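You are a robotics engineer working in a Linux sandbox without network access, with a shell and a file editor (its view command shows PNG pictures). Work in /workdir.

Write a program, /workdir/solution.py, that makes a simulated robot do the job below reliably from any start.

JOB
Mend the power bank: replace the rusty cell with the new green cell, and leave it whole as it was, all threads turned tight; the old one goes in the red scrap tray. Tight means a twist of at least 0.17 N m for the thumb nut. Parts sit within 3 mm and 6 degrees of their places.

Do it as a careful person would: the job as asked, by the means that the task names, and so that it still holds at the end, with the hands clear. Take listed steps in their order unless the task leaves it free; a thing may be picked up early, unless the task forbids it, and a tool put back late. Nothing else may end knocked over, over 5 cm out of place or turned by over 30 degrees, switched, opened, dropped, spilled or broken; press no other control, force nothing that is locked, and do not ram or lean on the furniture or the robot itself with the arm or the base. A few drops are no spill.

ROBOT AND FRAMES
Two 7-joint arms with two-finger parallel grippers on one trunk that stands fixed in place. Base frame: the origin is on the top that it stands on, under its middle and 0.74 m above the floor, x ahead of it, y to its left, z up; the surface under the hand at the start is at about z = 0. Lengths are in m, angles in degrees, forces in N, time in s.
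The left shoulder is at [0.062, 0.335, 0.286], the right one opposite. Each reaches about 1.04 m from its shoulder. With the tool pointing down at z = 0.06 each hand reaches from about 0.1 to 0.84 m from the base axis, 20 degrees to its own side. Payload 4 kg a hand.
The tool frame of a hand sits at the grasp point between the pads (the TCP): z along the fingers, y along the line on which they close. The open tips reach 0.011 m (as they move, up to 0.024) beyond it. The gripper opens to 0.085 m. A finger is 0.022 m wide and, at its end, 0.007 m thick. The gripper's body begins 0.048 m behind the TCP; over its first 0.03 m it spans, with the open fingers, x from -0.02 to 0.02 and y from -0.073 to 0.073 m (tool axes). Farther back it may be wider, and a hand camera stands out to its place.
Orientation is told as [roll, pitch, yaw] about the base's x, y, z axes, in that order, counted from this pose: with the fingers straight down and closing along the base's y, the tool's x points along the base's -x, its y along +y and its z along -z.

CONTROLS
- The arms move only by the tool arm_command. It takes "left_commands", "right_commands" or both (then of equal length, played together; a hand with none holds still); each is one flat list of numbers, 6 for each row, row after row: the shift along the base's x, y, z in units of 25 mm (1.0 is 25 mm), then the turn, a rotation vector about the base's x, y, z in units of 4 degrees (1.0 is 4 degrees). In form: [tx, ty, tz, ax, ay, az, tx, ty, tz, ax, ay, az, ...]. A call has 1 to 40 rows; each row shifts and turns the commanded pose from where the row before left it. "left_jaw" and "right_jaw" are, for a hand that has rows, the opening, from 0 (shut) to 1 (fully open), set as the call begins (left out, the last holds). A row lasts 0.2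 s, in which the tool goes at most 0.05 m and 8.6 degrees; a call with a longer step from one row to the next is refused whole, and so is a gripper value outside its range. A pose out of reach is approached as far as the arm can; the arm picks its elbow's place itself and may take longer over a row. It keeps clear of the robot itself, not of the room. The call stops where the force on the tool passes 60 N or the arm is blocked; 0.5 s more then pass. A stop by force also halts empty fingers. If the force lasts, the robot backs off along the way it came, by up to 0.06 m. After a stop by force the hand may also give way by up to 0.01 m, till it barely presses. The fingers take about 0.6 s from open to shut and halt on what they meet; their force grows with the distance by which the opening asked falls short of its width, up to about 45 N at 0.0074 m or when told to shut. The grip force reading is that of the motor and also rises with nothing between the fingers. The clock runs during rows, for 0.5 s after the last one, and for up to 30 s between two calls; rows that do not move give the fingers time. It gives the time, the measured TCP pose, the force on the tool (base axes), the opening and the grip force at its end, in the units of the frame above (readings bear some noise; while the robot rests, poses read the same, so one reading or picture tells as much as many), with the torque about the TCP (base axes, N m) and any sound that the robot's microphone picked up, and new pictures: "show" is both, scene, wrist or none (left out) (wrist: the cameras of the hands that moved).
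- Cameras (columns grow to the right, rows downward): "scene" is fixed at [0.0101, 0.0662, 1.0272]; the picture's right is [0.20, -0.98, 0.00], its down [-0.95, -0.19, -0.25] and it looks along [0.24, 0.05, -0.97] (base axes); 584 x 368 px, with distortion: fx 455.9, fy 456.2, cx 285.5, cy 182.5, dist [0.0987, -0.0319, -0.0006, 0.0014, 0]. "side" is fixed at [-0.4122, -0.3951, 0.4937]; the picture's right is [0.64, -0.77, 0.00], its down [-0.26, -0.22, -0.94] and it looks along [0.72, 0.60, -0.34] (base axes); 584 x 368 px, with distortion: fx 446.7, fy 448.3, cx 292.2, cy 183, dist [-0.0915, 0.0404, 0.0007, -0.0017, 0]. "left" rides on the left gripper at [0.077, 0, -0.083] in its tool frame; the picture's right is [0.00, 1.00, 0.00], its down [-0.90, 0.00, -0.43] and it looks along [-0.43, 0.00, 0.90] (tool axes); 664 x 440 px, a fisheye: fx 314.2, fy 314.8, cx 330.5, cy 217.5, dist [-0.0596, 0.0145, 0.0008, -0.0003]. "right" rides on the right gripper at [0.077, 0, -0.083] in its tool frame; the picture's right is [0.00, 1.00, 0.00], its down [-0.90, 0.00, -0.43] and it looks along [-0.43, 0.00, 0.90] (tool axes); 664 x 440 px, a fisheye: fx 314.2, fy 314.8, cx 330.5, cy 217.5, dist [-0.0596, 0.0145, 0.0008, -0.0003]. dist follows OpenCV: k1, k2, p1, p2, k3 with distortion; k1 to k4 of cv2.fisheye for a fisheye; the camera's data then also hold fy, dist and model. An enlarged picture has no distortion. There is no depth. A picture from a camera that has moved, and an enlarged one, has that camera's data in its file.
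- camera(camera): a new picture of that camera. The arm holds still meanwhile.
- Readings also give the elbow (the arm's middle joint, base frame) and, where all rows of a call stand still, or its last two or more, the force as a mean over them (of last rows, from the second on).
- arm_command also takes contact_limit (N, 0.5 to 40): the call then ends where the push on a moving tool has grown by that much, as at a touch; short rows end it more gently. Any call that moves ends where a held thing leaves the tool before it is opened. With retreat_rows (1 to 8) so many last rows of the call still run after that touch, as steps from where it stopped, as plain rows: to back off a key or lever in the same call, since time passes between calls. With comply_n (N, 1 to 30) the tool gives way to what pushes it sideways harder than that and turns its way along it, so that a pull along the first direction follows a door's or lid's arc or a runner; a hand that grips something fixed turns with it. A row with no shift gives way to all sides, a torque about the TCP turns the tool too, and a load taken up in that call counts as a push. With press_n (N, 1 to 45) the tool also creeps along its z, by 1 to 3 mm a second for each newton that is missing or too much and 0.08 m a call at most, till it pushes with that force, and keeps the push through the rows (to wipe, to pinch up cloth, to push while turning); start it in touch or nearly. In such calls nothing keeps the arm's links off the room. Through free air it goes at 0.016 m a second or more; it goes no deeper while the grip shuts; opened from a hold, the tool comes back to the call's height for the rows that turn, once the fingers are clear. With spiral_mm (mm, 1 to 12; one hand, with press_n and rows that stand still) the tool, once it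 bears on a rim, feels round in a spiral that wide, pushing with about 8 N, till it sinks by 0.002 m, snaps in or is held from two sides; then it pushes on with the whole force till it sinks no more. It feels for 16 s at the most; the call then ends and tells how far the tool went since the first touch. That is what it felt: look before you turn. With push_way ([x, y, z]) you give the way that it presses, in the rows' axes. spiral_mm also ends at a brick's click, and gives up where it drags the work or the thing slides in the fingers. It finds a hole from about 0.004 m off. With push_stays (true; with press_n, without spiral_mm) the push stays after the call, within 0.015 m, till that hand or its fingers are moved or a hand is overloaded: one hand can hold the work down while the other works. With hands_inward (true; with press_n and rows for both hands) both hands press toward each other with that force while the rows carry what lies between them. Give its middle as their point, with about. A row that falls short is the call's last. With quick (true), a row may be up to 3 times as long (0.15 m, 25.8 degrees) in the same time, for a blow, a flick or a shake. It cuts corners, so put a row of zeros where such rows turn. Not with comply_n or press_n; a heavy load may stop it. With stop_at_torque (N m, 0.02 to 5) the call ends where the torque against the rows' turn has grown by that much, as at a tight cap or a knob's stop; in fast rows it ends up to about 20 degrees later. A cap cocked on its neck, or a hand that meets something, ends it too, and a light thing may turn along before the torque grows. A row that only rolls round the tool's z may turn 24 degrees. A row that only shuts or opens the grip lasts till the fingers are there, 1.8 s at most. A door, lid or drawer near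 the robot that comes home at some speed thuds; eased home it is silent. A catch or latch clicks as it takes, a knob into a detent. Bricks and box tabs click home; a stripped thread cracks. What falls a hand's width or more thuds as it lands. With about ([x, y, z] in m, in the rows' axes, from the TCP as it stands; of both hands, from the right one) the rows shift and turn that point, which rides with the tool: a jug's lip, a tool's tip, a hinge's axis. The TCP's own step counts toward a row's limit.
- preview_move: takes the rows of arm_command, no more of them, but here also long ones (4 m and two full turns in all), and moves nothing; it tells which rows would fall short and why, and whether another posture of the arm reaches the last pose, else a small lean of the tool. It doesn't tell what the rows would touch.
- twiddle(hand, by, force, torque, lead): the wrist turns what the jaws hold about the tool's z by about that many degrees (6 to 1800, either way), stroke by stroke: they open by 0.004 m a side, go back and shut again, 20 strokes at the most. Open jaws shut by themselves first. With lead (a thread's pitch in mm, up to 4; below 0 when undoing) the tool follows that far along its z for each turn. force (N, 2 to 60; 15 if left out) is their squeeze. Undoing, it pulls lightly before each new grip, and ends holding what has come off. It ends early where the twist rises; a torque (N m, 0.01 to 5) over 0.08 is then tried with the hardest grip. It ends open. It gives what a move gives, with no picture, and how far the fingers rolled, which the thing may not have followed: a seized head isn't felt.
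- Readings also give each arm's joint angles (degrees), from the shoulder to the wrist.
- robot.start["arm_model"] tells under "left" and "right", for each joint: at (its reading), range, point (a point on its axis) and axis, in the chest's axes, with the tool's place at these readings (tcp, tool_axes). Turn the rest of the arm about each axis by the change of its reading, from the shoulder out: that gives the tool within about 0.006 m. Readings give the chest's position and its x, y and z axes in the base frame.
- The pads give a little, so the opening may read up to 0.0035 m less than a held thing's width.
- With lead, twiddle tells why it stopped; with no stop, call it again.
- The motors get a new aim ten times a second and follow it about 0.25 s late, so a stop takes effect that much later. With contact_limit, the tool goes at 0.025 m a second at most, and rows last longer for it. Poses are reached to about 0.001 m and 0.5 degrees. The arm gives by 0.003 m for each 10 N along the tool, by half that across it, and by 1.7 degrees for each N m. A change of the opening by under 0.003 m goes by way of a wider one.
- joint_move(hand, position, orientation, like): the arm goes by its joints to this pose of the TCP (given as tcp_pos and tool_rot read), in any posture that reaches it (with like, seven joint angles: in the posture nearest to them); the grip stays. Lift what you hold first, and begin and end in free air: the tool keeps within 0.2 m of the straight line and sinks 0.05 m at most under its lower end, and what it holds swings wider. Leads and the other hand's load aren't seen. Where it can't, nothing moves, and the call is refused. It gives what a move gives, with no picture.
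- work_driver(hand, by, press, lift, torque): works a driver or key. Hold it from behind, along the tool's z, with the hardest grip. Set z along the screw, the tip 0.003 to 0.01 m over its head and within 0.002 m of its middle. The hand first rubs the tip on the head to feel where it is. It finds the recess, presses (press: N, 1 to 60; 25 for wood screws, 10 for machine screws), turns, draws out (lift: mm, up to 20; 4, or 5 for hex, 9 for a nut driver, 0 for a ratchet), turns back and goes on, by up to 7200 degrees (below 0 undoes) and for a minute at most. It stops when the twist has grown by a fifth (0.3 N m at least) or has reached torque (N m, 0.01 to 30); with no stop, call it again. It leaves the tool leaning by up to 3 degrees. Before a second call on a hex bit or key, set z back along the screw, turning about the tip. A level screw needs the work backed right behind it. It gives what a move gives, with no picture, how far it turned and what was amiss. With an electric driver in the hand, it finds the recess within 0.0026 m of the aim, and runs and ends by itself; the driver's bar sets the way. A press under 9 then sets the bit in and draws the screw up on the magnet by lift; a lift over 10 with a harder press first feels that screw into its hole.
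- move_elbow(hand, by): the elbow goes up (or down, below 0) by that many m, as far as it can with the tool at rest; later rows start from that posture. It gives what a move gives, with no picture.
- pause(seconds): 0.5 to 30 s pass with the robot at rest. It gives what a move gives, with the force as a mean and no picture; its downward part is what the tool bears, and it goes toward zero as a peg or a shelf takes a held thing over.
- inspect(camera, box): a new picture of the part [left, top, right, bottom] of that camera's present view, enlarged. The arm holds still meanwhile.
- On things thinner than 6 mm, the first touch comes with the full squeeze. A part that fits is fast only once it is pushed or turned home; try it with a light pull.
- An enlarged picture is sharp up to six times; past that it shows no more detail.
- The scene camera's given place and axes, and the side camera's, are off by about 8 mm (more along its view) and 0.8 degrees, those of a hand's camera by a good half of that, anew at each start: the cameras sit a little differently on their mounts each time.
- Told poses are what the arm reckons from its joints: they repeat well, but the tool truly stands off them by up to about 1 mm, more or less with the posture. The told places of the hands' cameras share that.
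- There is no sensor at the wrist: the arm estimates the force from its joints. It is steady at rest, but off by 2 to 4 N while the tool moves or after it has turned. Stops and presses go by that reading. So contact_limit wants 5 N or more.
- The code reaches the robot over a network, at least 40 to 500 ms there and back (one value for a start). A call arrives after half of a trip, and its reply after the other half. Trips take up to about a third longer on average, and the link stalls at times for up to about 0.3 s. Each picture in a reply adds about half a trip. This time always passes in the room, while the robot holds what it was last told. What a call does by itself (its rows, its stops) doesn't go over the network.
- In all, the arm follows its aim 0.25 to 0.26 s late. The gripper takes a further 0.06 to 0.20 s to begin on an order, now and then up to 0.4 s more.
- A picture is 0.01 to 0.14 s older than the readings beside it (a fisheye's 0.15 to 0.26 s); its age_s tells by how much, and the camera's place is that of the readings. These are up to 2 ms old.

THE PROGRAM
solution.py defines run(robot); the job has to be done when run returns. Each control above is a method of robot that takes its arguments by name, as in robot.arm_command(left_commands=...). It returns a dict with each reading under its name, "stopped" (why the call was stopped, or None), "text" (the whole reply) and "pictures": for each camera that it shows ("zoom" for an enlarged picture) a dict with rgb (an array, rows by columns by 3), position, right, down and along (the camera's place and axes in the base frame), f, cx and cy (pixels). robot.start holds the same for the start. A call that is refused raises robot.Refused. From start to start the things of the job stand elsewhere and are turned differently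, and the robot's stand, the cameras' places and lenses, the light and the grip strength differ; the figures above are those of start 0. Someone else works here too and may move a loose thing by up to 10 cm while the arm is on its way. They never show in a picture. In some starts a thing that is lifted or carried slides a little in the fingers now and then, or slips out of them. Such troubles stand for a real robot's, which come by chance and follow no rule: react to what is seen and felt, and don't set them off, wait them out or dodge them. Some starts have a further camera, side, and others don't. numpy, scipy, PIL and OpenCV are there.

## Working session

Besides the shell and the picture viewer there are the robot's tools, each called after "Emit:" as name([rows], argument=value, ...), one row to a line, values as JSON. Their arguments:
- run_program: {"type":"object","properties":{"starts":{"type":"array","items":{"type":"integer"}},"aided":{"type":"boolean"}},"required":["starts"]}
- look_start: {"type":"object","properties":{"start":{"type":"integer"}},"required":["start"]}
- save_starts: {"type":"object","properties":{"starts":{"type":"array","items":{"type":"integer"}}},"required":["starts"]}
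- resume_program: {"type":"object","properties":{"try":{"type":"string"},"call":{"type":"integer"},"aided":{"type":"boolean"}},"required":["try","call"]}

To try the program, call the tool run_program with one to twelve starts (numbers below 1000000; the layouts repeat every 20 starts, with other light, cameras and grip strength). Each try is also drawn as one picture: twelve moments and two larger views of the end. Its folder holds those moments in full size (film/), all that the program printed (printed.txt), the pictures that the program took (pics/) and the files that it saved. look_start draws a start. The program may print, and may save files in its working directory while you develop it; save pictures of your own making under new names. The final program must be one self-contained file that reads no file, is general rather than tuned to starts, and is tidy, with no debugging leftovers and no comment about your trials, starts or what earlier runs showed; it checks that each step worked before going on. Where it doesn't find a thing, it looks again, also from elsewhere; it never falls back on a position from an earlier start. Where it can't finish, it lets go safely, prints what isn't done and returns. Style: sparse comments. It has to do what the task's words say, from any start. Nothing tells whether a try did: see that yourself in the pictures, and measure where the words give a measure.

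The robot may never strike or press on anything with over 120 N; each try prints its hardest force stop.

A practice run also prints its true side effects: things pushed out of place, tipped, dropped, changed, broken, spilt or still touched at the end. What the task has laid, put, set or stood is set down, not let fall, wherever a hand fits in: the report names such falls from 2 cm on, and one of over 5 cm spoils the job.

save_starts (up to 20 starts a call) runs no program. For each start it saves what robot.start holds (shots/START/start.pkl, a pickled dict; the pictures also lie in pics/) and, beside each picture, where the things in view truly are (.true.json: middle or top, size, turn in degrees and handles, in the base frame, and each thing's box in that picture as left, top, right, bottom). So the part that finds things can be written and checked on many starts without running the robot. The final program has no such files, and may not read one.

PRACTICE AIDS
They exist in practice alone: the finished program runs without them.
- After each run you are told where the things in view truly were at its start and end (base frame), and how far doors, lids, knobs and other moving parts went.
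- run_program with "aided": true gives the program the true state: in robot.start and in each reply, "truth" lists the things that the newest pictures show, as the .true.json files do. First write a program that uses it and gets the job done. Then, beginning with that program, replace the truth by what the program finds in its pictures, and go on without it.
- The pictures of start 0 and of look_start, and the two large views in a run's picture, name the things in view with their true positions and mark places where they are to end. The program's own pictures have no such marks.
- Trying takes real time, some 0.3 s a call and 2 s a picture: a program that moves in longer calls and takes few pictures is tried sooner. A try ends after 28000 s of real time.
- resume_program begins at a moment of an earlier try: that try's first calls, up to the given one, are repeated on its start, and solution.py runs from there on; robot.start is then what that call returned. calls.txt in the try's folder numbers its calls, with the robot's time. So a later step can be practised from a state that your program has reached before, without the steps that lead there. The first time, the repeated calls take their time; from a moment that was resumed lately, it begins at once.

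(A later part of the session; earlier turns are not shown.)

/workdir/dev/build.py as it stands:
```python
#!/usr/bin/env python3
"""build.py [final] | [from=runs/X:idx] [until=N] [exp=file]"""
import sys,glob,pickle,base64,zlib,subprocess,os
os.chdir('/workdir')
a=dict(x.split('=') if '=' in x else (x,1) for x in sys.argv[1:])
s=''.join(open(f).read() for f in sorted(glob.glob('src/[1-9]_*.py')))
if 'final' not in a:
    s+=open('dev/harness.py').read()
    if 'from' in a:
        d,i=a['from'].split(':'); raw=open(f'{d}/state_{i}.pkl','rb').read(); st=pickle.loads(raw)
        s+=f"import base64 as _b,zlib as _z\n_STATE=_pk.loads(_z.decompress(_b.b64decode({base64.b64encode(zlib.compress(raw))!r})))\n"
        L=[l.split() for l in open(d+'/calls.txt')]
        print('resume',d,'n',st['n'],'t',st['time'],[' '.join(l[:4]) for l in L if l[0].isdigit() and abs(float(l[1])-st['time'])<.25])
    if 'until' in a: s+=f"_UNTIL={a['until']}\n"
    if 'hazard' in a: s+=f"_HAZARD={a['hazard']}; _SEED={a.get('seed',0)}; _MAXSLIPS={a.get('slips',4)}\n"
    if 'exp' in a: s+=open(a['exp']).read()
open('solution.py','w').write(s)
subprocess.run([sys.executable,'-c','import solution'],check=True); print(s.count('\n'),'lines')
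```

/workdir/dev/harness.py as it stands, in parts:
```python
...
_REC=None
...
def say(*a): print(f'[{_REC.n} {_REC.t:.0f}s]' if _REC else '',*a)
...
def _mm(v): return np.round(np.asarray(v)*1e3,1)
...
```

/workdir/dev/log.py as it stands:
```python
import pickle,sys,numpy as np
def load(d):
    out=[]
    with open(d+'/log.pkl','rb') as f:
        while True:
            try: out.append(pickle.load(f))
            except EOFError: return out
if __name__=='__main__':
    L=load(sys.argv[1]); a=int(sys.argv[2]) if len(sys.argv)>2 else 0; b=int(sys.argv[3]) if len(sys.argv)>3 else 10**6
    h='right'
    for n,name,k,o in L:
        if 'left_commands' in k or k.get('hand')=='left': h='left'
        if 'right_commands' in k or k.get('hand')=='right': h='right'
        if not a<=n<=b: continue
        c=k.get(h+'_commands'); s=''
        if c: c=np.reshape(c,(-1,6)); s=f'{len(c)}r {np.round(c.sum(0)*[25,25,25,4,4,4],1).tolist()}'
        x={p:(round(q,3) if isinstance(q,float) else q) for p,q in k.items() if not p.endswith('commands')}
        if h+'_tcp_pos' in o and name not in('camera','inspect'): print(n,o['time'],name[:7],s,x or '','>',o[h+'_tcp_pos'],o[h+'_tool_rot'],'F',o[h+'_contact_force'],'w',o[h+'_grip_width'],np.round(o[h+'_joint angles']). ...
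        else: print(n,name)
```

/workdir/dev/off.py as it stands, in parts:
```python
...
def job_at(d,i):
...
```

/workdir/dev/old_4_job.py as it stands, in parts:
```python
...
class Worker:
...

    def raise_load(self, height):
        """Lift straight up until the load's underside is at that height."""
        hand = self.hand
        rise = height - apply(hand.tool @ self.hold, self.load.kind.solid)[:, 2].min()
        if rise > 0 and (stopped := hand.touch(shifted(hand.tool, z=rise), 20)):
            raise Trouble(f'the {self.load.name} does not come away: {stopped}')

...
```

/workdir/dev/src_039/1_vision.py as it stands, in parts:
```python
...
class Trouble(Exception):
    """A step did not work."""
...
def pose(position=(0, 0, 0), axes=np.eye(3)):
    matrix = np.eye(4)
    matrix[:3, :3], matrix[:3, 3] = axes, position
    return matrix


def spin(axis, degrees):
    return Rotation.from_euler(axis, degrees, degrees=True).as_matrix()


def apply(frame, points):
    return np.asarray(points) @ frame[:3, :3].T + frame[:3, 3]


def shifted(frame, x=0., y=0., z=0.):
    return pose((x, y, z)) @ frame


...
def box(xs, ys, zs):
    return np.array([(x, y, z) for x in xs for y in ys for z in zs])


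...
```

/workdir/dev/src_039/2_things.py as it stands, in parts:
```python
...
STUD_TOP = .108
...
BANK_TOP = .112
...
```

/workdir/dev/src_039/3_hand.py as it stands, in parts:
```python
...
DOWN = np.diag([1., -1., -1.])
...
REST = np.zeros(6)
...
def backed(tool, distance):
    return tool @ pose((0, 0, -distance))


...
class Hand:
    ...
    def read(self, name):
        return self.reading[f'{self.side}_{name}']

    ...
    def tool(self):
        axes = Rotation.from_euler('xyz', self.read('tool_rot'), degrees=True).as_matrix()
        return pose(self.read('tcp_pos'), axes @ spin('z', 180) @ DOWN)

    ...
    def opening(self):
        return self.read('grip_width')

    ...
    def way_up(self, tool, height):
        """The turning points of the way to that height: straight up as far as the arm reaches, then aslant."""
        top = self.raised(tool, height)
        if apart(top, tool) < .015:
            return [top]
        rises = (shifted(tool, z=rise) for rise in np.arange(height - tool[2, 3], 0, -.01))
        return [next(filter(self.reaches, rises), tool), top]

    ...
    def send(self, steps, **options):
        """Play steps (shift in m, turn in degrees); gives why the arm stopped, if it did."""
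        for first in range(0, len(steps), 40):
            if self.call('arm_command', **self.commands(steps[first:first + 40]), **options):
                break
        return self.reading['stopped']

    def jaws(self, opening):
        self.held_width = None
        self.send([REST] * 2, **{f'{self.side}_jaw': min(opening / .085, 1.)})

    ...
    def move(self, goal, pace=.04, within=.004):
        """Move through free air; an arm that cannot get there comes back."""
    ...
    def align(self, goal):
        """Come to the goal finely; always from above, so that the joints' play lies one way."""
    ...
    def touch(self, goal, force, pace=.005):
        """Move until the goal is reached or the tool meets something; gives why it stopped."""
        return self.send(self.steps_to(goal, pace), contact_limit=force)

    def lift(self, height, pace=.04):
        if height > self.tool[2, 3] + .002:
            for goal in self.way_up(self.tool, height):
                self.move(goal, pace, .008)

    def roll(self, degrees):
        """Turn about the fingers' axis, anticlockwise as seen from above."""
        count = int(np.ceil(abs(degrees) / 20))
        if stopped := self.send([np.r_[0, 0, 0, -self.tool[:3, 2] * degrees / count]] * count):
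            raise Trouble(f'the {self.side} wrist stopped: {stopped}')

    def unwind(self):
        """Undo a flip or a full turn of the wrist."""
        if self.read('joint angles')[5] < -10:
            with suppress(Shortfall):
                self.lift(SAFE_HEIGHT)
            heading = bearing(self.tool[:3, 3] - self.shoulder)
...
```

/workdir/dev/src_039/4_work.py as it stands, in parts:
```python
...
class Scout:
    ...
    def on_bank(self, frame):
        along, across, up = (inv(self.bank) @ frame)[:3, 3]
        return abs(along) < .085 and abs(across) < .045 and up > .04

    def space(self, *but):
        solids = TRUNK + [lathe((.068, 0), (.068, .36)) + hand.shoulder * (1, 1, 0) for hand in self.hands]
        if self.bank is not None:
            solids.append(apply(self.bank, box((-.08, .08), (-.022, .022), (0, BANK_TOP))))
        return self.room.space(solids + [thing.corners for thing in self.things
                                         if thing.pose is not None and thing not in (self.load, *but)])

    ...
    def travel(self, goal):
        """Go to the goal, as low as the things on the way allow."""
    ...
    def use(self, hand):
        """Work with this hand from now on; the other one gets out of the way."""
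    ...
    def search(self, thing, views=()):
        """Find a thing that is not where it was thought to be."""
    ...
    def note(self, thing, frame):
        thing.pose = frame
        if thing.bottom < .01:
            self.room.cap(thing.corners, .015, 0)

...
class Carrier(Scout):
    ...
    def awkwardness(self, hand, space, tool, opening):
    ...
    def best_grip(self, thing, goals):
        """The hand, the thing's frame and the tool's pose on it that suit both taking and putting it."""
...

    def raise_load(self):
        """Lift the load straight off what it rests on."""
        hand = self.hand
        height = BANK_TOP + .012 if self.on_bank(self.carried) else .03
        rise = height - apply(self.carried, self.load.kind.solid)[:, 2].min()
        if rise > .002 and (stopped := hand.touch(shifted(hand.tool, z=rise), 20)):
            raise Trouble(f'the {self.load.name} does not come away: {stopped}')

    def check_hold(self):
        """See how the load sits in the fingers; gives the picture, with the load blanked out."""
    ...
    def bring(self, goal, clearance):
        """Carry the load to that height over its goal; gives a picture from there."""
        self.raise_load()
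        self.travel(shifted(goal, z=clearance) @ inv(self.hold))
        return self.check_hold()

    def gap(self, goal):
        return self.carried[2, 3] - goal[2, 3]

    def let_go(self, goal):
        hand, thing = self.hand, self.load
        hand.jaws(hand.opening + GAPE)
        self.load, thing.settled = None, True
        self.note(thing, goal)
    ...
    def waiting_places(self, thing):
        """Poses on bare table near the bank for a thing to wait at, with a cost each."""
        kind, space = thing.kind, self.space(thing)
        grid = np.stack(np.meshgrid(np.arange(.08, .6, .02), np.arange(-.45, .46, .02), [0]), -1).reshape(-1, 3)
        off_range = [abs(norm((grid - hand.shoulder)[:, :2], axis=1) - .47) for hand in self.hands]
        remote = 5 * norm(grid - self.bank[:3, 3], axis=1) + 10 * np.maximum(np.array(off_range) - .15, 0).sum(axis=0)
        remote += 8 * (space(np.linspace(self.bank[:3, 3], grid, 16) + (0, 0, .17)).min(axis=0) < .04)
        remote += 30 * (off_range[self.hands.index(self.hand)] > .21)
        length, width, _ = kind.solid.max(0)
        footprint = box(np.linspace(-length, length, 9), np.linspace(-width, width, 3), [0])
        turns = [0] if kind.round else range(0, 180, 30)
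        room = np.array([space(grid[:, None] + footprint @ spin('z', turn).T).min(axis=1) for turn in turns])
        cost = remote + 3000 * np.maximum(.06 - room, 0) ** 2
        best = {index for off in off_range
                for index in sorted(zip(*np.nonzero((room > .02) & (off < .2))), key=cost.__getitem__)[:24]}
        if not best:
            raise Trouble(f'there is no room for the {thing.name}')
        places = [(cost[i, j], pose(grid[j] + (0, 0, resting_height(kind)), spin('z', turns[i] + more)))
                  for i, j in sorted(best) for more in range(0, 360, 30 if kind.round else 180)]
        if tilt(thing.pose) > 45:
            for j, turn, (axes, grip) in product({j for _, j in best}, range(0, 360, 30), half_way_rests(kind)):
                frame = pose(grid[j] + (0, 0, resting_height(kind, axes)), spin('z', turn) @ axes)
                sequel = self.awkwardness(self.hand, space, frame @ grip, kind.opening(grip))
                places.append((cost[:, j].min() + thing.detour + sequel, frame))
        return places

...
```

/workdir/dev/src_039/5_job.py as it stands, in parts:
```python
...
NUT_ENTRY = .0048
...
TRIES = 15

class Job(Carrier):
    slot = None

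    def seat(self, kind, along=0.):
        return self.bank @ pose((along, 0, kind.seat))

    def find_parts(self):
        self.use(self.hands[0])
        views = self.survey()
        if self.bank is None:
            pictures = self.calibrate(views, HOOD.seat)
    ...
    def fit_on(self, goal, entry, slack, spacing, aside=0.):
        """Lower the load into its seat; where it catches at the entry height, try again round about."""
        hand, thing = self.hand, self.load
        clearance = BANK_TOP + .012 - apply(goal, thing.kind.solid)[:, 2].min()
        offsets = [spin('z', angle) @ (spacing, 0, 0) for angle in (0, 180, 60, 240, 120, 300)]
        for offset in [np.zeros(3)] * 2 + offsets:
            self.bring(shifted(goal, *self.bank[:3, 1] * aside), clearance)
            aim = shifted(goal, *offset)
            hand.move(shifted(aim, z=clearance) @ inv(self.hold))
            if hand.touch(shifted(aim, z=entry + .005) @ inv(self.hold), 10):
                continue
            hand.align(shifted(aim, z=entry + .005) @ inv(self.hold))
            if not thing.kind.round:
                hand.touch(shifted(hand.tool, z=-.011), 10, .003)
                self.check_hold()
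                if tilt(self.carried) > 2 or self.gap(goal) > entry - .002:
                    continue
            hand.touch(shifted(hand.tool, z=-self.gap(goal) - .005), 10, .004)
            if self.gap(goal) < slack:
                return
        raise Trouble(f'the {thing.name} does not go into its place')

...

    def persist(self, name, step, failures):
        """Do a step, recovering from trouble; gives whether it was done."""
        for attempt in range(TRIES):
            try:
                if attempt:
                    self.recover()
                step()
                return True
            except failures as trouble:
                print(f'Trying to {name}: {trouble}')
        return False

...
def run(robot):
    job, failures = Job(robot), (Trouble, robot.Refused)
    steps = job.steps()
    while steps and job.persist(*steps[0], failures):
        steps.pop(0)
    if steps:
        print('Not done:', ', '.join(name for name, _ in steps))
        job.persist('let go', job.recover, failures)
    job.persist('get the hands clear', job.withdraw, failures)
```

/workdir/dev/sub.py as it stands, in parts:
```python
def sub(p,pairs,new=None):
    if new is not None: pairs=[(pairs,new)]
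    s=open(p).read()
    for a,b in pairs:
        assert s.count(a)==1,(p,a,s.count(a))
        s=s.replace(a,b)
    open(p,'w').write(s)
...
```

```bash
cd /workdir && sed -n 1,110p src/1_vision.py; cat dev/exp/e138.py; cat dev/sub.py; cat runs/036_start203/printed.txt | head -20; cat runs/036_start202/printed.txt | head
```

```text
"""Mend the power bank: open it, swap the rusty cell for the new one, close it again."""
from contextlib import suppress
from dataclasses import dataclass, field, replace
from functools import cached_property
from itertools import product

import cv2
import numpy as np
from numpy.linalg import inv, norm
from scipy import ndimage, optimize
from scipy.spatial.transform import Rotation


class Trouble(Exception):
    """A step did not work."""


class Shortfall(Trouble):
    """An arm did not get as far as it was told to."""


# ---------------------------------------------------------------- geometry

def pose(position=(0, 0, 0), axes=np.eye(3)):
    matrix = np.eye(4)
    matrix[:3, :3], matrix[:3, 3] = axes, position
    return matrix


def spin(axis, degrees):
    return Rotation.from_euler(axis, degrees, degrees=True).as_matrix()


def apply(frame, points):
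    return np.asarray(points) @ frame[:3, :3].T + frame[:3, 3]


def shifted(frame, x=0., y=0., z=0.):
    return pose((x, y, z)) @ frame


def nudged(frame, step):
    """The frame shifted by step[:3] and turned about its origin by step[3:] degrees."""
    turn = Rotation.from_rotvec(step[3:], degrees=True).as_matrix()
    return pose(frame[:3, 3] + step[:3], turn @ frame[:3, :3])


def difference(frame, start):
    """The step that nudges start into frame."""
    turn = Rotation.from_matrix(frame[:3, :3] @ start[:3, :3].T).as_rotvec(degrees=True)
    return np.r_[frame[:3, 3] - start[:3, 3], turn]


def wrap(degrees, period=360):
    return (degrees + period / 2) % period - period / 2


def bearing(vector):
    return np.degrees(np.arctan2(vector[1], vector[0]))


def tilt(frame):
    return np.degrees(np.arccos(np.clip(frame[2, 2], -1, 1)))


def apart(a, b):
    return norm(a[:2, 3] - b[:2, 3])


def box(xs, ys, zs):
    return np.array([(x, y, z) for x in xs for y in ys for z in zs])


def block(length, width, height):
    return box(*[(-size / 2, size / 2) for size in (length, width, height)])


def lathe(*profile):
    """Corners of a round solid, from (radius, height) pairs."""
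    angles = np.linspace(0, 2 * np.pi, 36, endpoint=False)
    return np.array([(r * np.cos(a), r * np.sin(a), z) for r, z in profile for a in angles])


def ramp(value, zero, one):
    return np.clip((value - zero) / (one - zero), 0, 1)


# ---------------------------------------------------------------- pictures

TABLE_TINT = np.exp([-.4, 0, -.3])

# Soft colour classes; r and b are log ratios to green, light is relative to the table.
COLOURS = {
    'table': lambda r, b, light: ramp(np.hypot(r + .4, b + .3), .15, .09),
    'yellow': lambda r, b, light: ramp(b, -.3, -.5) * ramp(r, -.15, 0) * ramp(r + b / 3, .25, .15),
    'blue': lambda r, b, light: ramp(b, .15, .3) * ramp(r, -.15, -.3),
    'red': lambda r, b, light: ramp(r, .35, .55) * ramp(b, -.7, -.5),
    'green': lambda r, b, light: ramp(r, -.6, -.8) * ramp(b, -.15, -.3),
    'rust': lambda r, b, light: ramp(r, .1, .3) * ramp(b + r / 4, -.1, -.25),
    'tarnished': lambda r, b, light: ramp(b - .15 * r, -.31, -.41) * ramp(r, .75, .55),
    'white': lambda r, b, light: ramp(np.hypot(r, b), .35, .22) * ramp(light, .6, .85),
    'black': lambda r, b, light: (ramp(np.hypot(r, b), .4, .25) * ramp(light, 1., .7)
                                  + ramp(light - .15 * ramp(r, -.33, -.22), .26, .18)),
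    'dark': lambda r, b, light: ramp(light, .42, .3),
    'grey': lambda r, b, light: ramp(r, -.4, -.2),
    'bare': lambda r, b, light: ramp(b, -.7, -.35),
}


def finger_solids(opening):
def _EXPERIMENT(job,steps):
    _REC.n=165
    job.load=job.hood; job.hold=inv(pose((0,0,HOOD.rise),DOWN))
    return [('recover',job.recover)]
def sub(p,pairs,new=None):
    if new is not None: pairs=[(pairs,new)]
    s=open(p).read()
    for a,b in pairs:
        assert s.count(a)==1,(p,a,s.count(a))
        s=s.replace(a,b)
    open(p,'w').write(s)
def between(p,a,b,new):
    s=open(p).read()
    assert s.count(a)==1,(p,a,s.count(a))
    i=s.index(a); j=s.index(b,i+1) if b else len(s)
    open(p,'w').write(s[:i]+new+s[j:])
Trying to put in the new cell: the load slipped out of the fingers
Trying to tighten the first nut: the load slipped out of the fingers
Trying to tighten the first nut: the load slipped out of the fingers
Trying to tighten the first nut: the first thumb nut did not come to rest
Trying to tighten the first nut: the load slipped out of the fingers
Trying to take off the first nut: the load slipped out of the fingers
Trying to tighten the first nut: the hand met something over the first thumb nut
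Trying to tighten the first nut: the load slipped out of the fingers
```

```bash
cd /workdir && python3 - <<'E'
import sys; sys.path.insert(0,'dev')
from sub import sub,between
sub('src/3_hand.py',[
('''    def lift(self, height, pace=.04):
        if height > self.tool[2, 3] + .002:
            for goal in self.way_up(self.tool, height):
                self.move(goal, pace, .008)
''','''    def lift(self, height, pace=.04):
        if height > self.tool[2, 3] + .002:
            try:
                for goal in self.way_up(self.tool, height):
                    self.move(goal, pace, .008)
            except Shortfall:
                self.draw_back()
                raise

    def draw_back(self):
        """Near a post of the robot, move a little away from it and back along the fingers."""
        posts = self.shoulder * np.array([(1, 1, 0), (1, -1, 0), (0, 0, 0)])
        away = min(self.tool[:3, 3] * (1, 1, 0) - posts, key=norm)
        if norm(away) < .2:
            self.touch(shifted(backed(self.tool, .04), *.03 * away / norm(away)), 9)
''')])
sub('src/4_work.py',[
('''    def raise_load(self):
        """Lift the load straight off what it rests on."""
        hand = self.hand
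        height = BANK_TOP + .012 if self.on_bank(self.carried) else .03
        rise = height - apply(self.carried, self.load.kind.solid)[:, 2].min()
        if rise > .002 and (stopped := hand.touch(shifted(hand.tool, z=rise), 20)):
            raise Trouble(f'the {self.load.name} does not come away: {stopped}')
''','''    def raise_load(self, height):
        """Lift the load straight up till all of it is over that height."""
        rise = height - apply(self.carried, self.load.kind.solid)[:, 2].min()
        if rise > .002 and (stopped := self.hand.touch(shifted(self.hand.tool, z=rise), 20)):
            raise Trouble(f'the {self.load.name} does not come away: {stopped}')
'''),
('''        self.raise_load()
        self.travel(''','''        height = BANK_TOP + .012 if self.on_bank(self.carried) else .03
        self.raise_load(height)
        if not self.load.kind.round:
            self.check_hold()
            self.raise_load(height)
        self.travel('''),
('''        off_range = [abs(norm((grid - hand.shoulder)[:, :2], axis=1) - .47) for hand in self.hands]
        remote = 5 * norm(grid - self.bank[:3, 3], axis=1) + 10 * np.maximum(np.array(off_range) - .15, 0).sum(axis=0)
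''','''        ranges = np.array([norm((grid - hand.shoulder)[:, :2], axis=1) for hand in self.hands])
        off_range = abs(ranges - .47)
        remote = 5 * norm(grid - self.bank[:3, 3], axis=1) + 10 * np.maximum(off_range - .15, 0).sum(axis=0)
        remote += 40 * np.maximum(.22 - ranges.min(axis=0), 0)
''')])
sub('src/5_job.py',[
('''

class Job(Carrier):''','''

def trial_offsets(spacing):
    """Aims for one try after another: twice the middle, then round about it."""
    return [np.zeros(3)] * 2 + [spin('z', angle) @ (spacing, 0, 0) for angle in (0, 180, 60, 240, 120, 300)]


class Job(Carrier):'''),
('''        offsets = [spin('z', angle) @ (spacing, 0, 0) for angle in (0, 180, 60, 240, 120, 300)]
        for offset in [np.zeros(3)] * 2 + offsets:
''','''        for offset in trial_offsets(spacing):
'''),
('''        self.check_hold()
        hand.align(shifted(goal, z=NUT_ENTRY + .009) @ inv(self.hold))
        hand.touch(shifted(hand.tool, z=-.014), 6, .003)
        if self.gap(goal) > NUT_ENTRY + .002:
            hand.send([REST] * 2, press_n=8, spiral_mm=4)
        if abs(self.gap(goal) - NUT_ENTRY) > .0025:
            raise Trouble(f'the {nut.name} does not go onto its stud')
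        self.load, nut.pose = None, goal
''','''        for offset in trial_offsets(.0013):
            self.check_hold()
            hand.align(shifted(goal, *offset[:2], NUT_ENTRY + .009) @ inv(self.hold))
            hand.touch(shifted(hand.tool, z=-.014), 6, .003)
            if abs(self.gap(goal) - NUT_ENTRY) < .0025:
                self.load, nut.pose = None, goal
                return
            self.raise_load(STUD_TOP + .03)
        raise Trouble(f'the {nut.name} does not go onto its stud')
'''),
('''    def persist(self, name, step, failures):
        """Do a step, recovering from trouble; gives whether it was done."""
        for attempt in range(TRIES):''','''    def persist(self, name, step, failures, tries=TRIES):
        """Do a step, recovering from trouble; gives whether it was done."""
        for attempt in range(tries):'''),
('''job.recover, failures)
    job.persist('get the hands clear', job.withdraw, failures)''','''job.recover, failures, 4)
    job.persist('get the hands clear', job.withdraw, failures, 4)''')])
E
python3 - <<'E'
import glob,re,numpy as np
# gaps at nut touch
g=[]
for f in sorted(glob.glob('/workdir/runs/03[0-9]_*/out.txt')):
    L=open(f).read().split('\n')
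    for i,l in enumerate(L):
        if '   stud ' in l and i+3<len(L) and ' hold ' in L[i+1] and 'touch' in L[i+3]:
            h=np.array(re.search(r'\[([^\]]*)\] d',L[i+1])[1].split(),float)
            z=float(re.search(r' z (\S+)',L[i+3])[1])
            g.append((round(z-h[2]-105,1),'True' in L[i+3],f[14:27]))
print(len(g)); print(sorted(g)[:8]); print(sorted(g)[-12:]); print(np.percentile([x[0] for x in g],[5,25,50,75,95]))
E
cat > /tmp/wp.py <<'E'
import sys; sys.path.insert(0,'/workdir/dev')
exec(open('/workdir/dev/off.py').read())
for d in ['034_start113','034_start112','037_start133','034_start116','034_start120','039_start140','039_start145','039_start152','039_start156','039_start159','037_start202','039_start151','037_start131','039_start155']:
    job=job_at('/workdir/runs/'+d,3); out=[]
    for t in job.hood,job.board:
        pl=job.waiting_places(t); r=job.best_grip(t,pl); hand,fr,grip=r
        job.hand=hand; sp=job.space(t,job.tray)
        c=[e+job.awkwardness(hand,sp,g@grip,t.kind.opening(grip)) for e,g in pl]; g=pl[np.argmin(c)][1]
        room=job.space(t)(apply(g,box(np.linspace(-.08,.08,9),(-.02,0,.02),[0]))*(1,1,0)).min()
        out.append((t.name,hand.side,np.round(g[:2,3],2).tolist(),round(min(c),1),'room',round(room,3))); job.note(t,g)
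    print(d,out)
E
python3 /tmp/wp.py
```

```text
80
[(np.float64(2.1), True, '037_start132/'), (np.float64(4.9), True, '037_start130/'), (np.float64(4.9), True, '037_start133/'), (np.float64(5.0), True, '030_start111/'), (np.float64(5.0), True, '034_start123/'), (np.float64(5.0), True, '037_start202/'), (np.float64(5.2), True, '039_start141/'), (np.float64(5.2), True, '039_start152/')]
[(np.float64(6.1), True, '034_start121/'), (np.float64(6.2), True, '030_start100/'), (np.float64(6.2), True, '030_start105/'), (np.float64(6.2), True, '030_start106/'), (np.float64(6.2), True, '037_start134/'), (np.float64(6.2), True, '039_start155/'), (np.float64(6.3), True, '030_start109/'), (np.float64(6.3), True, '034_start119/'), (np.float64(6.3), True, '037_start142/'), (np.float64(8.5), True, '037_start138/'), (np.float64(9.3), True, '034_start117/'), (np.float64(9.3), True, '037_start203/')]
[5.  5.5 5.8 6.  6.3]
034_start113 [('hood', 'right', [0.38, -0.33], np.float64(3.3), 'room', np.float64(0.06)), ('contact board', 'right', [0.26, 0.23], np.float64(3.3), 'room', np.float64(0.034))]
034_start112 [('hood', 'right', [0.08, 0.17], np.float64(5.6), 'room', np.float64(0.045)), ('contact board', 'right', [0.22, 0.31], np.float64(10.3), 'room', np.float64(0.023))]
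037_start133 [('hood', 'right', [0.38, -0.33], np.float64(3.3), 'room', np.float64(0.06)), ('contact board', 'right', [0.4, 0.23], np.float64(3.1), 'room', np.float64(0.032))]
034_start116 [('hood', 'right', [0.38, -0.33], np.float64(3.3), 'room', np.float64(0.06)), ('contact board', 'right', [0.08, 0.13], np.float64(4.0), 'room', np.float64(0.031))]
034_start120 [('hood', 'right', [0.36, -0.19], np.float64(1.5), 'room', np.float64(0.059)), ('contact board', 'right', [0.38, -0.35], np.float64(3.6), 'room', np.float64(0.06))]
039_start140 [('hood', 'right', [0.36, -0.19], np.float64(1.5), 'room', np.float64(0.059)), ('contact board', 'right', [0.38, -0.35], np.float64(3.6), 'room', np.float64(0.06))]
039_start145 [('hood', 'right', [0.44, -0.23], np.float64(2.9), 'room', np.float64(0.06)), ('contact board', 'right', [0.36, -0.35], np.float64(3.9), 'room', np.float64(0.043))]
039_start152 [('hood', 'right', [0.08, 0.17], np.float64(6.4), 'room', np.float64(0.038)), ('contact board', 'right', [0.38, -0.31], np.float64(11.3), 'room', np.float64(0.06))]
039_start156 [('hood', 'right', [0.38, -0.33], np.float64(3.3), 'room', np.float64(0.06)), ('contact board', 'right', [0.08, 0.13], np.float64(4.0), 'room', np.float64(0.031))]
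039_start159 [('hood', 'right', [0.38, -0.33], np.float64(3.3), 'room', np.float64(0.06)), ('contact board', 'right', [0.4, 0.11], np.float64(11.8), 'room', np.float64(0.03))]
037_start202 [('hood', 'right', [0.42, 0.13], np.float64(1.7), 'room', np.float64(0.05)), ('contact board', 'right', [0.38, -0.07], np.float64(2.9), 'room', np.float64(0.03))]
039_start151 [('hood', 'right', [0.42, 0.17], np.float64(1.4), 'room', np.float64(0.061)), ('contact board', 'right', [0.26, 0.29], np.float64(4.0), 'room', np.float64(0.049))]
037_start131 [('hood', 'right', [0.42, 0.19], np.float64(1.8), 'room', np.float64(0.058)), ('contact board', 'right', [0.26, 0.29], np.float64(3.9), 'room', np.float64(0.049))]
039_start155 [('hood', 'right', [0.16, 0.13], np.float64(2.6), 'room', np.float64(0.048)), ('contact board', 'right', [0.4, 0.25], np.float64(3.5), 'room', np.float64(0.04))]
```

```bash
cd /workdir && sed -i 's/remote += 40 \* np.maximum(.22/remote += 25 * np.maximum(.22/' src/4_work.py && cat > dev/exp/post.py <<'E'
def _EXPERIMENT(job,steps):
    def P(p,r): return pose(p,Rotation.from_euler('xyz',r,degrees=True).as_matrix()@spin('z',180)@DOWN)
    def setup():
        job.use(job.hands[0]); h=job.hand; h.lift(.39); h.jaws(.03)
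        h.move(P((.1268,.189,.39),(0,0,-59.8))); h.move(P((.1263,.189,.3045),(0,30,-59.6))); h.move(P((.1263,.189,.105),(0,30,-59.6)))
        h.move(P((.1154,.2075,.095),(0,30,-59.6))); h.move(P((.0963,.2408,.0595),(0,30,-59)))
    def up():
        h=job.hand
        for i in range(6):
            try: h.lift(.395,.025); say('UP',_mm(h.tool[:3,3])); break
            except Trouble as t: say('short',t,_mm(h.tool[:3,3]))
    def upright():
        h=job.hand
        h.move(P((.15,.17,.39),(0,0,-60))); h.move(P((.13,.19,.39),(0,0,20))); h.move(P((.13,.19,.06),(0,0,20)))
        for i in range(1,9):
            try: h.move(P((.13-.006*i,.19+.009*i,.06),(0,0,20)))
            except Trouble as t: say('limit',_mm(h.tool[:3,3])); break
        up()
    return [('setup',setup),('up',up),('upright',upright)]
TRIES=1
Job.persist.__defaults__=(1,)
E
python3 dev/build.py exp=dev/exp/post.py
```

```text
1782 lines
```

Emit:
run_program(starts=[156], aided=true)

```text
start 156: the program ran to its end; ended at 75 s after 41 calls; force stops 0; side effects: none; picture: runs/040_start156/film.png
truly, at the start (base frame, m): green cell middle [0.242, 0.277, 0.033], turned -106.0 degrees; yellow hood middle [0.228, 0.06, 0.075], turned -90.0 degrees; thumb nut middle [0.228, 0.128, 0.105], turned -90.0 degrees; thumb nut middle [0.228, -0.008, 0.105], turned -90.0 degrees; scrap top [0.318, -0.19, 0.004], turned -90.0 degrees; leaflet middle [0.533, -0.019, 0.133], turned -83.0 degrees; red scrap tray middle [0.318, -0.19, 0.012], turned -90.0 degrees; magnifying glass middle [0.618, 0.48, 0.009], turned -65.0 degrees; ring binder middle [0.588, -0.49, 0.159], turned -90.0 degrees; power bank middle [0.212, 0.06, 0.056], turned -90.0 degrees
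truly, at the end (base frame, m): green cell middle [0.242, 0.277, 0.033], turned -106.0 degrees; yellow hood middle [0.228, 0.06, 0.075], turned -90.0 degrees; thumb nut middle [0.228, 0.128, 0.105], turned -90.0 degrees; thumb nut middle [0.228, -0.008, 0.105], turned -90.0 degrees; scrap top [0.318, -0.19, 0.004], turned -90.0 degrees; power bank middle [0.212, 0.06, 0.056], turned -90.0 degrees
```

```bash
cd /workdir && cat runs/040_start156/out.txt | cut -c1-200; python3 dev/log.py runs/040_start156 18 45 | cut -c1-230
```

```text
[19 38s]      touch False [ 0.7  0.1 -0.7] z 93.0 F [0.1, 3.3, -1.7]
[19 38s] short the right arm fell short [117.  195.3  93. ]
[20 42s] UP [117.2 195.1 394.7]
[34 62s] limit [112.4 217.6  60.1]
[40 72s]      touch False [0.3 1.  1. ] z 100.3 F [0.1, 3.0, -3.4]
[40 72s] short the right arm fell short [124.5 190.9 100.3]
[41 75s] UP [123.8 189.7 395.2]
[41 75s] end; real 101
18 34.1 arm_com 5r [-0.2, 0.2, -70.6, 0.0, 0.0, 0.0]  > [0.0957, 0.2406, 0.0591] [0.2, 30.0, -58.9] F [0.4, -2.7, 1.2] w 0.0304 [62, 45, -20, 105, -33, 13, 78] 
19 38.5 arm_com 19r [20.6, -45.4, 34.6, 0.0, 0.0, 0.0] {'contact_limit': 9} > [0.117, 0.1953, 0.093] [0.2, 30.0, -58.9] F [0.1, 3.3, -1.7] w 0.0304 [54, 39, -24, 111, -32, 15, 80] 
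20 42.2 arm_com 15r [0.0, 0.0, 302.0, 0.0, 0.0, 0.0]  > [0.1172, 0.1951, 0.3947] [0.2, 30.0, -58.9] F [0.8, 1.6, -2.3] w 0.0304 [61, 15, -13, 81, -20, 65, 54] 
21 43.6 arm_com 3r [24.9, -18.6, -3.5, -19.4, -11.4, -0.8]  > [0.1415, 0.1765, 0.392] [0.0, 7.5, -60.1] F [0.1, -0.2, 0.4] w 0.0304 [74, 24, -7, 61, -2, 89, 40] 
22 44.6 move_el  {'hand': 'right', 'by': 0.3} > [0.1416, 0.1765, 0.3919] [0.0, 7.5, -60.1] F [-0.2, 0.0, 0.6] w 0.0304 [74, 24, -7, 61, -2, 89, 40] 
23 45.9 arm_com 3r [7.9, -6.5, -1.2, -6.5, -3.7, -0.3]  > [0.1497, 0.1697, 0.3904] [0.0, 0.0, -60.1] F [0.2, -1.7, 0.6] w 0.0304 [77, 28, -6, 54, 3, 98, 38] 
24 46.8 move_el  {'hand': 'right', 'by': 0.3} > [0.1497, 0.1697, 0.3904] [-0.1, 0.0, -60.1] F [0.0, -1.8, 0.4] w 0.0304 [77, 28, -6, 54, 3, 98, 38] 
25 50.1 arm_com 13r [-19.7, 20.3, -0.4, 0.1, -0.0, 80.1]  > [0.1299, 0.1903, 0.39] [0.3, 0.0, 20.1] F [-0.8, 3.6, -5.5] w 0.0304 [72, 32, -24, 50, 12, 100, 110] 
26 53.0 arm_com 11r [0.1, -0.3, -330.0, -0.3, -0.1, -0.1]  > [0.1302, 0.1898, 0.0596] [0.0, 0.0, 20.0] F [-1.8, 3.0, -6.0] w 0.0304 [71, 46, -18, 88, 18, 48, 104] 
27 54.3 arm_com 3r [-6.2, 9.2, 0.4, 0.0, 0.0, 0.0]  > [0.1238, 0.1994, 0.0598] [0.0, 0.0, 20.0] F [-0.9, 2.2, -5.0] w 0.0304 [72, 47, -18, 86, 18, 49, 103] 
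28 55.5 arm_com 3r [-5.8, 8.6, 0.2, 0.0, 0.0, 0.0]  > [0.1176, 0.2078, 0.06] [0.0, 0.0, 20.0] F [-1.9, 4.1, -3.8] w 0.0304 [73, 48, -18, 84, 18, 50, 103] 
29 56.8 arm_com 3r [-5.6, 9.2, 0.0, 0.0, 0.0, 0.0]  > [0.112, 0.2173, 0.0601] [0.0, 0.0, 20.0] F [-3.6, 2.9, -4.5] w 0.0304 [74, 49, -18, 82, 18, 52, 102] 
30 57.7 arm_com 3r [-6.0, 8.7, -0.1, 0.0, 0.0, 0.0]  > [0.1101, 0.2207, 0.0604] [0.1, 0.0, 20.0] F [-1.0, 2.7, -4.3] w 0.0304 [74, 49, -18, 82, 18, 52, 102] 
31 58.5 arm_com 3r [-4.1, 5.3, -0.4, -0.1, -0.0, -0.0]  > [0.1101, 0.2203, 0.0601] [0.0, 0.0, 20.0] F [-0.9, 2.0, -4.7] w 0.0304 [74, 49, -18, 82, 18, 52, 102] 
32 59.8 move_el  {'hand': 'right', 'by': 0.3} > [0.11, 0.2205, 0.0603] [0.0, 0.0, 20.0] F [-1.4, 1.8, -3.9] w 0.0304 [80, 48, -9, 82, 8, 51, 109] 
33 60.7 arm_com 3r [-4.0, 5.5, -0.3, 0.0, 0.0, 0.0]  > [0.1101, 0.2204, 0.0601] [0.0, 0.0, 20.0] F [-0.2, 1.3, -5.2] w 0.0304 [80, 48, -9, 82, 9, 51, 109] 
34 62.0 arm_com 3r [1.9, -3.1, 0.0, 0.0, 0.0, 0.0]  > [0.1124, 0.2176, 0.0601] [0.1, 0.0, 20.0] F [-2.0, 4.5, -5.9] w 0.0304 [79, 48, -9, 82, 9, 50, 109] 
35 63.5 arm_com 16r [0.0, 0.0, 334.9, 0.0, 0.0, 0.0]  > [0.1121, 0.2173, 0.1427] [0.1, 0.0, 20.0] F [-1.9, 3.0, -5.5] w 0.0304 [79, 41, -9, 78, 7, 61, 110] 
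36 64.3 arm_com 13r [0.3, 0.3, 252.3, 0.0, 0.0, 0.0]  > [0.112, 0.2173, 0.1429] [0.1, 0.0, 20.0] F [-0.9, 4.3, -5.8] w 0.0304 [79, 41, -9, 78, 7, 61, 110] 
37 65.3 move_el  {'hand': 'right', 'by': 0.3} > [0.112, 0.2173, 0.1428] [0.1, 0.0, 20.0] F [-1.1, 3.9, -6.2] w 0.0304 [79, 41, -9, 78, 7, 61, 110] 
38 66.2 arm_com 13r [0.4, 0.3, 252.2, 0.0, 0.0, 0.0]  > [0.112, 0.2173, 0.1428] [0.1, 0.0, 20.0] F [-1.6, 3.6, -6.3] w 0.0304 [79, 41, -9, 78, 7, 61, 110] 
39 68.1 arm_com 6r [0.4, 0.3, -82.7, 0.0, 0.0, 0.0]  > [0.1122, 0.2174, 0.0593] [0.0, 0.0, 20.0] F [-1.8, 1.8, -4.2] w 0.0304 [79, 48, -9, 82, 9, 50, 109] 
40 71.7 arm_com 15r [12.0, -27.5, 40.0, 0.0, 0.0, 0.0] {'contact_limit': 9} > [0.1245, 0.1909, 0.1003] [0.1, 0.0, 20.0] F [0.1, 3.0, -3.4] w 0.0304 [77, 42, -9, 87, 8, 52, 111] 
41 75.2 arm_com 14r [0.0, 0.0, 294.7, 0.0, 0.0, 0.0]  > [0.1238, 0.1897, 0.3952] [0.1, 0.0, 20.1] F [0.4, 1.0, -1.0] w 0.0304 [78, 31, -12, 49, 6, 100, 114] 
```

```bash
cd /workdir && cat > dev/exp/aim.py <<'E'
_fs=Job.find_stud
def _fs2(self,seat):
    g=_fs(self,seat); e=spin('z',_REC.rng.uniform(0,360))@(_REC.rng.uniform(.0012,.0025),0,0)
    say('   ** AIM ERROR',_mm(e)); return shifted(g,*e)
Job.find_stud=_fs2
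E
python3 dev/build.py hazard=40 slips=2 seed=7 exp=dev/exp/aim.py; awk 'length>120{print FILENAME": "FNR}' src/*.py; cp -r src dev/src_041
```

```text
1767 lines
```

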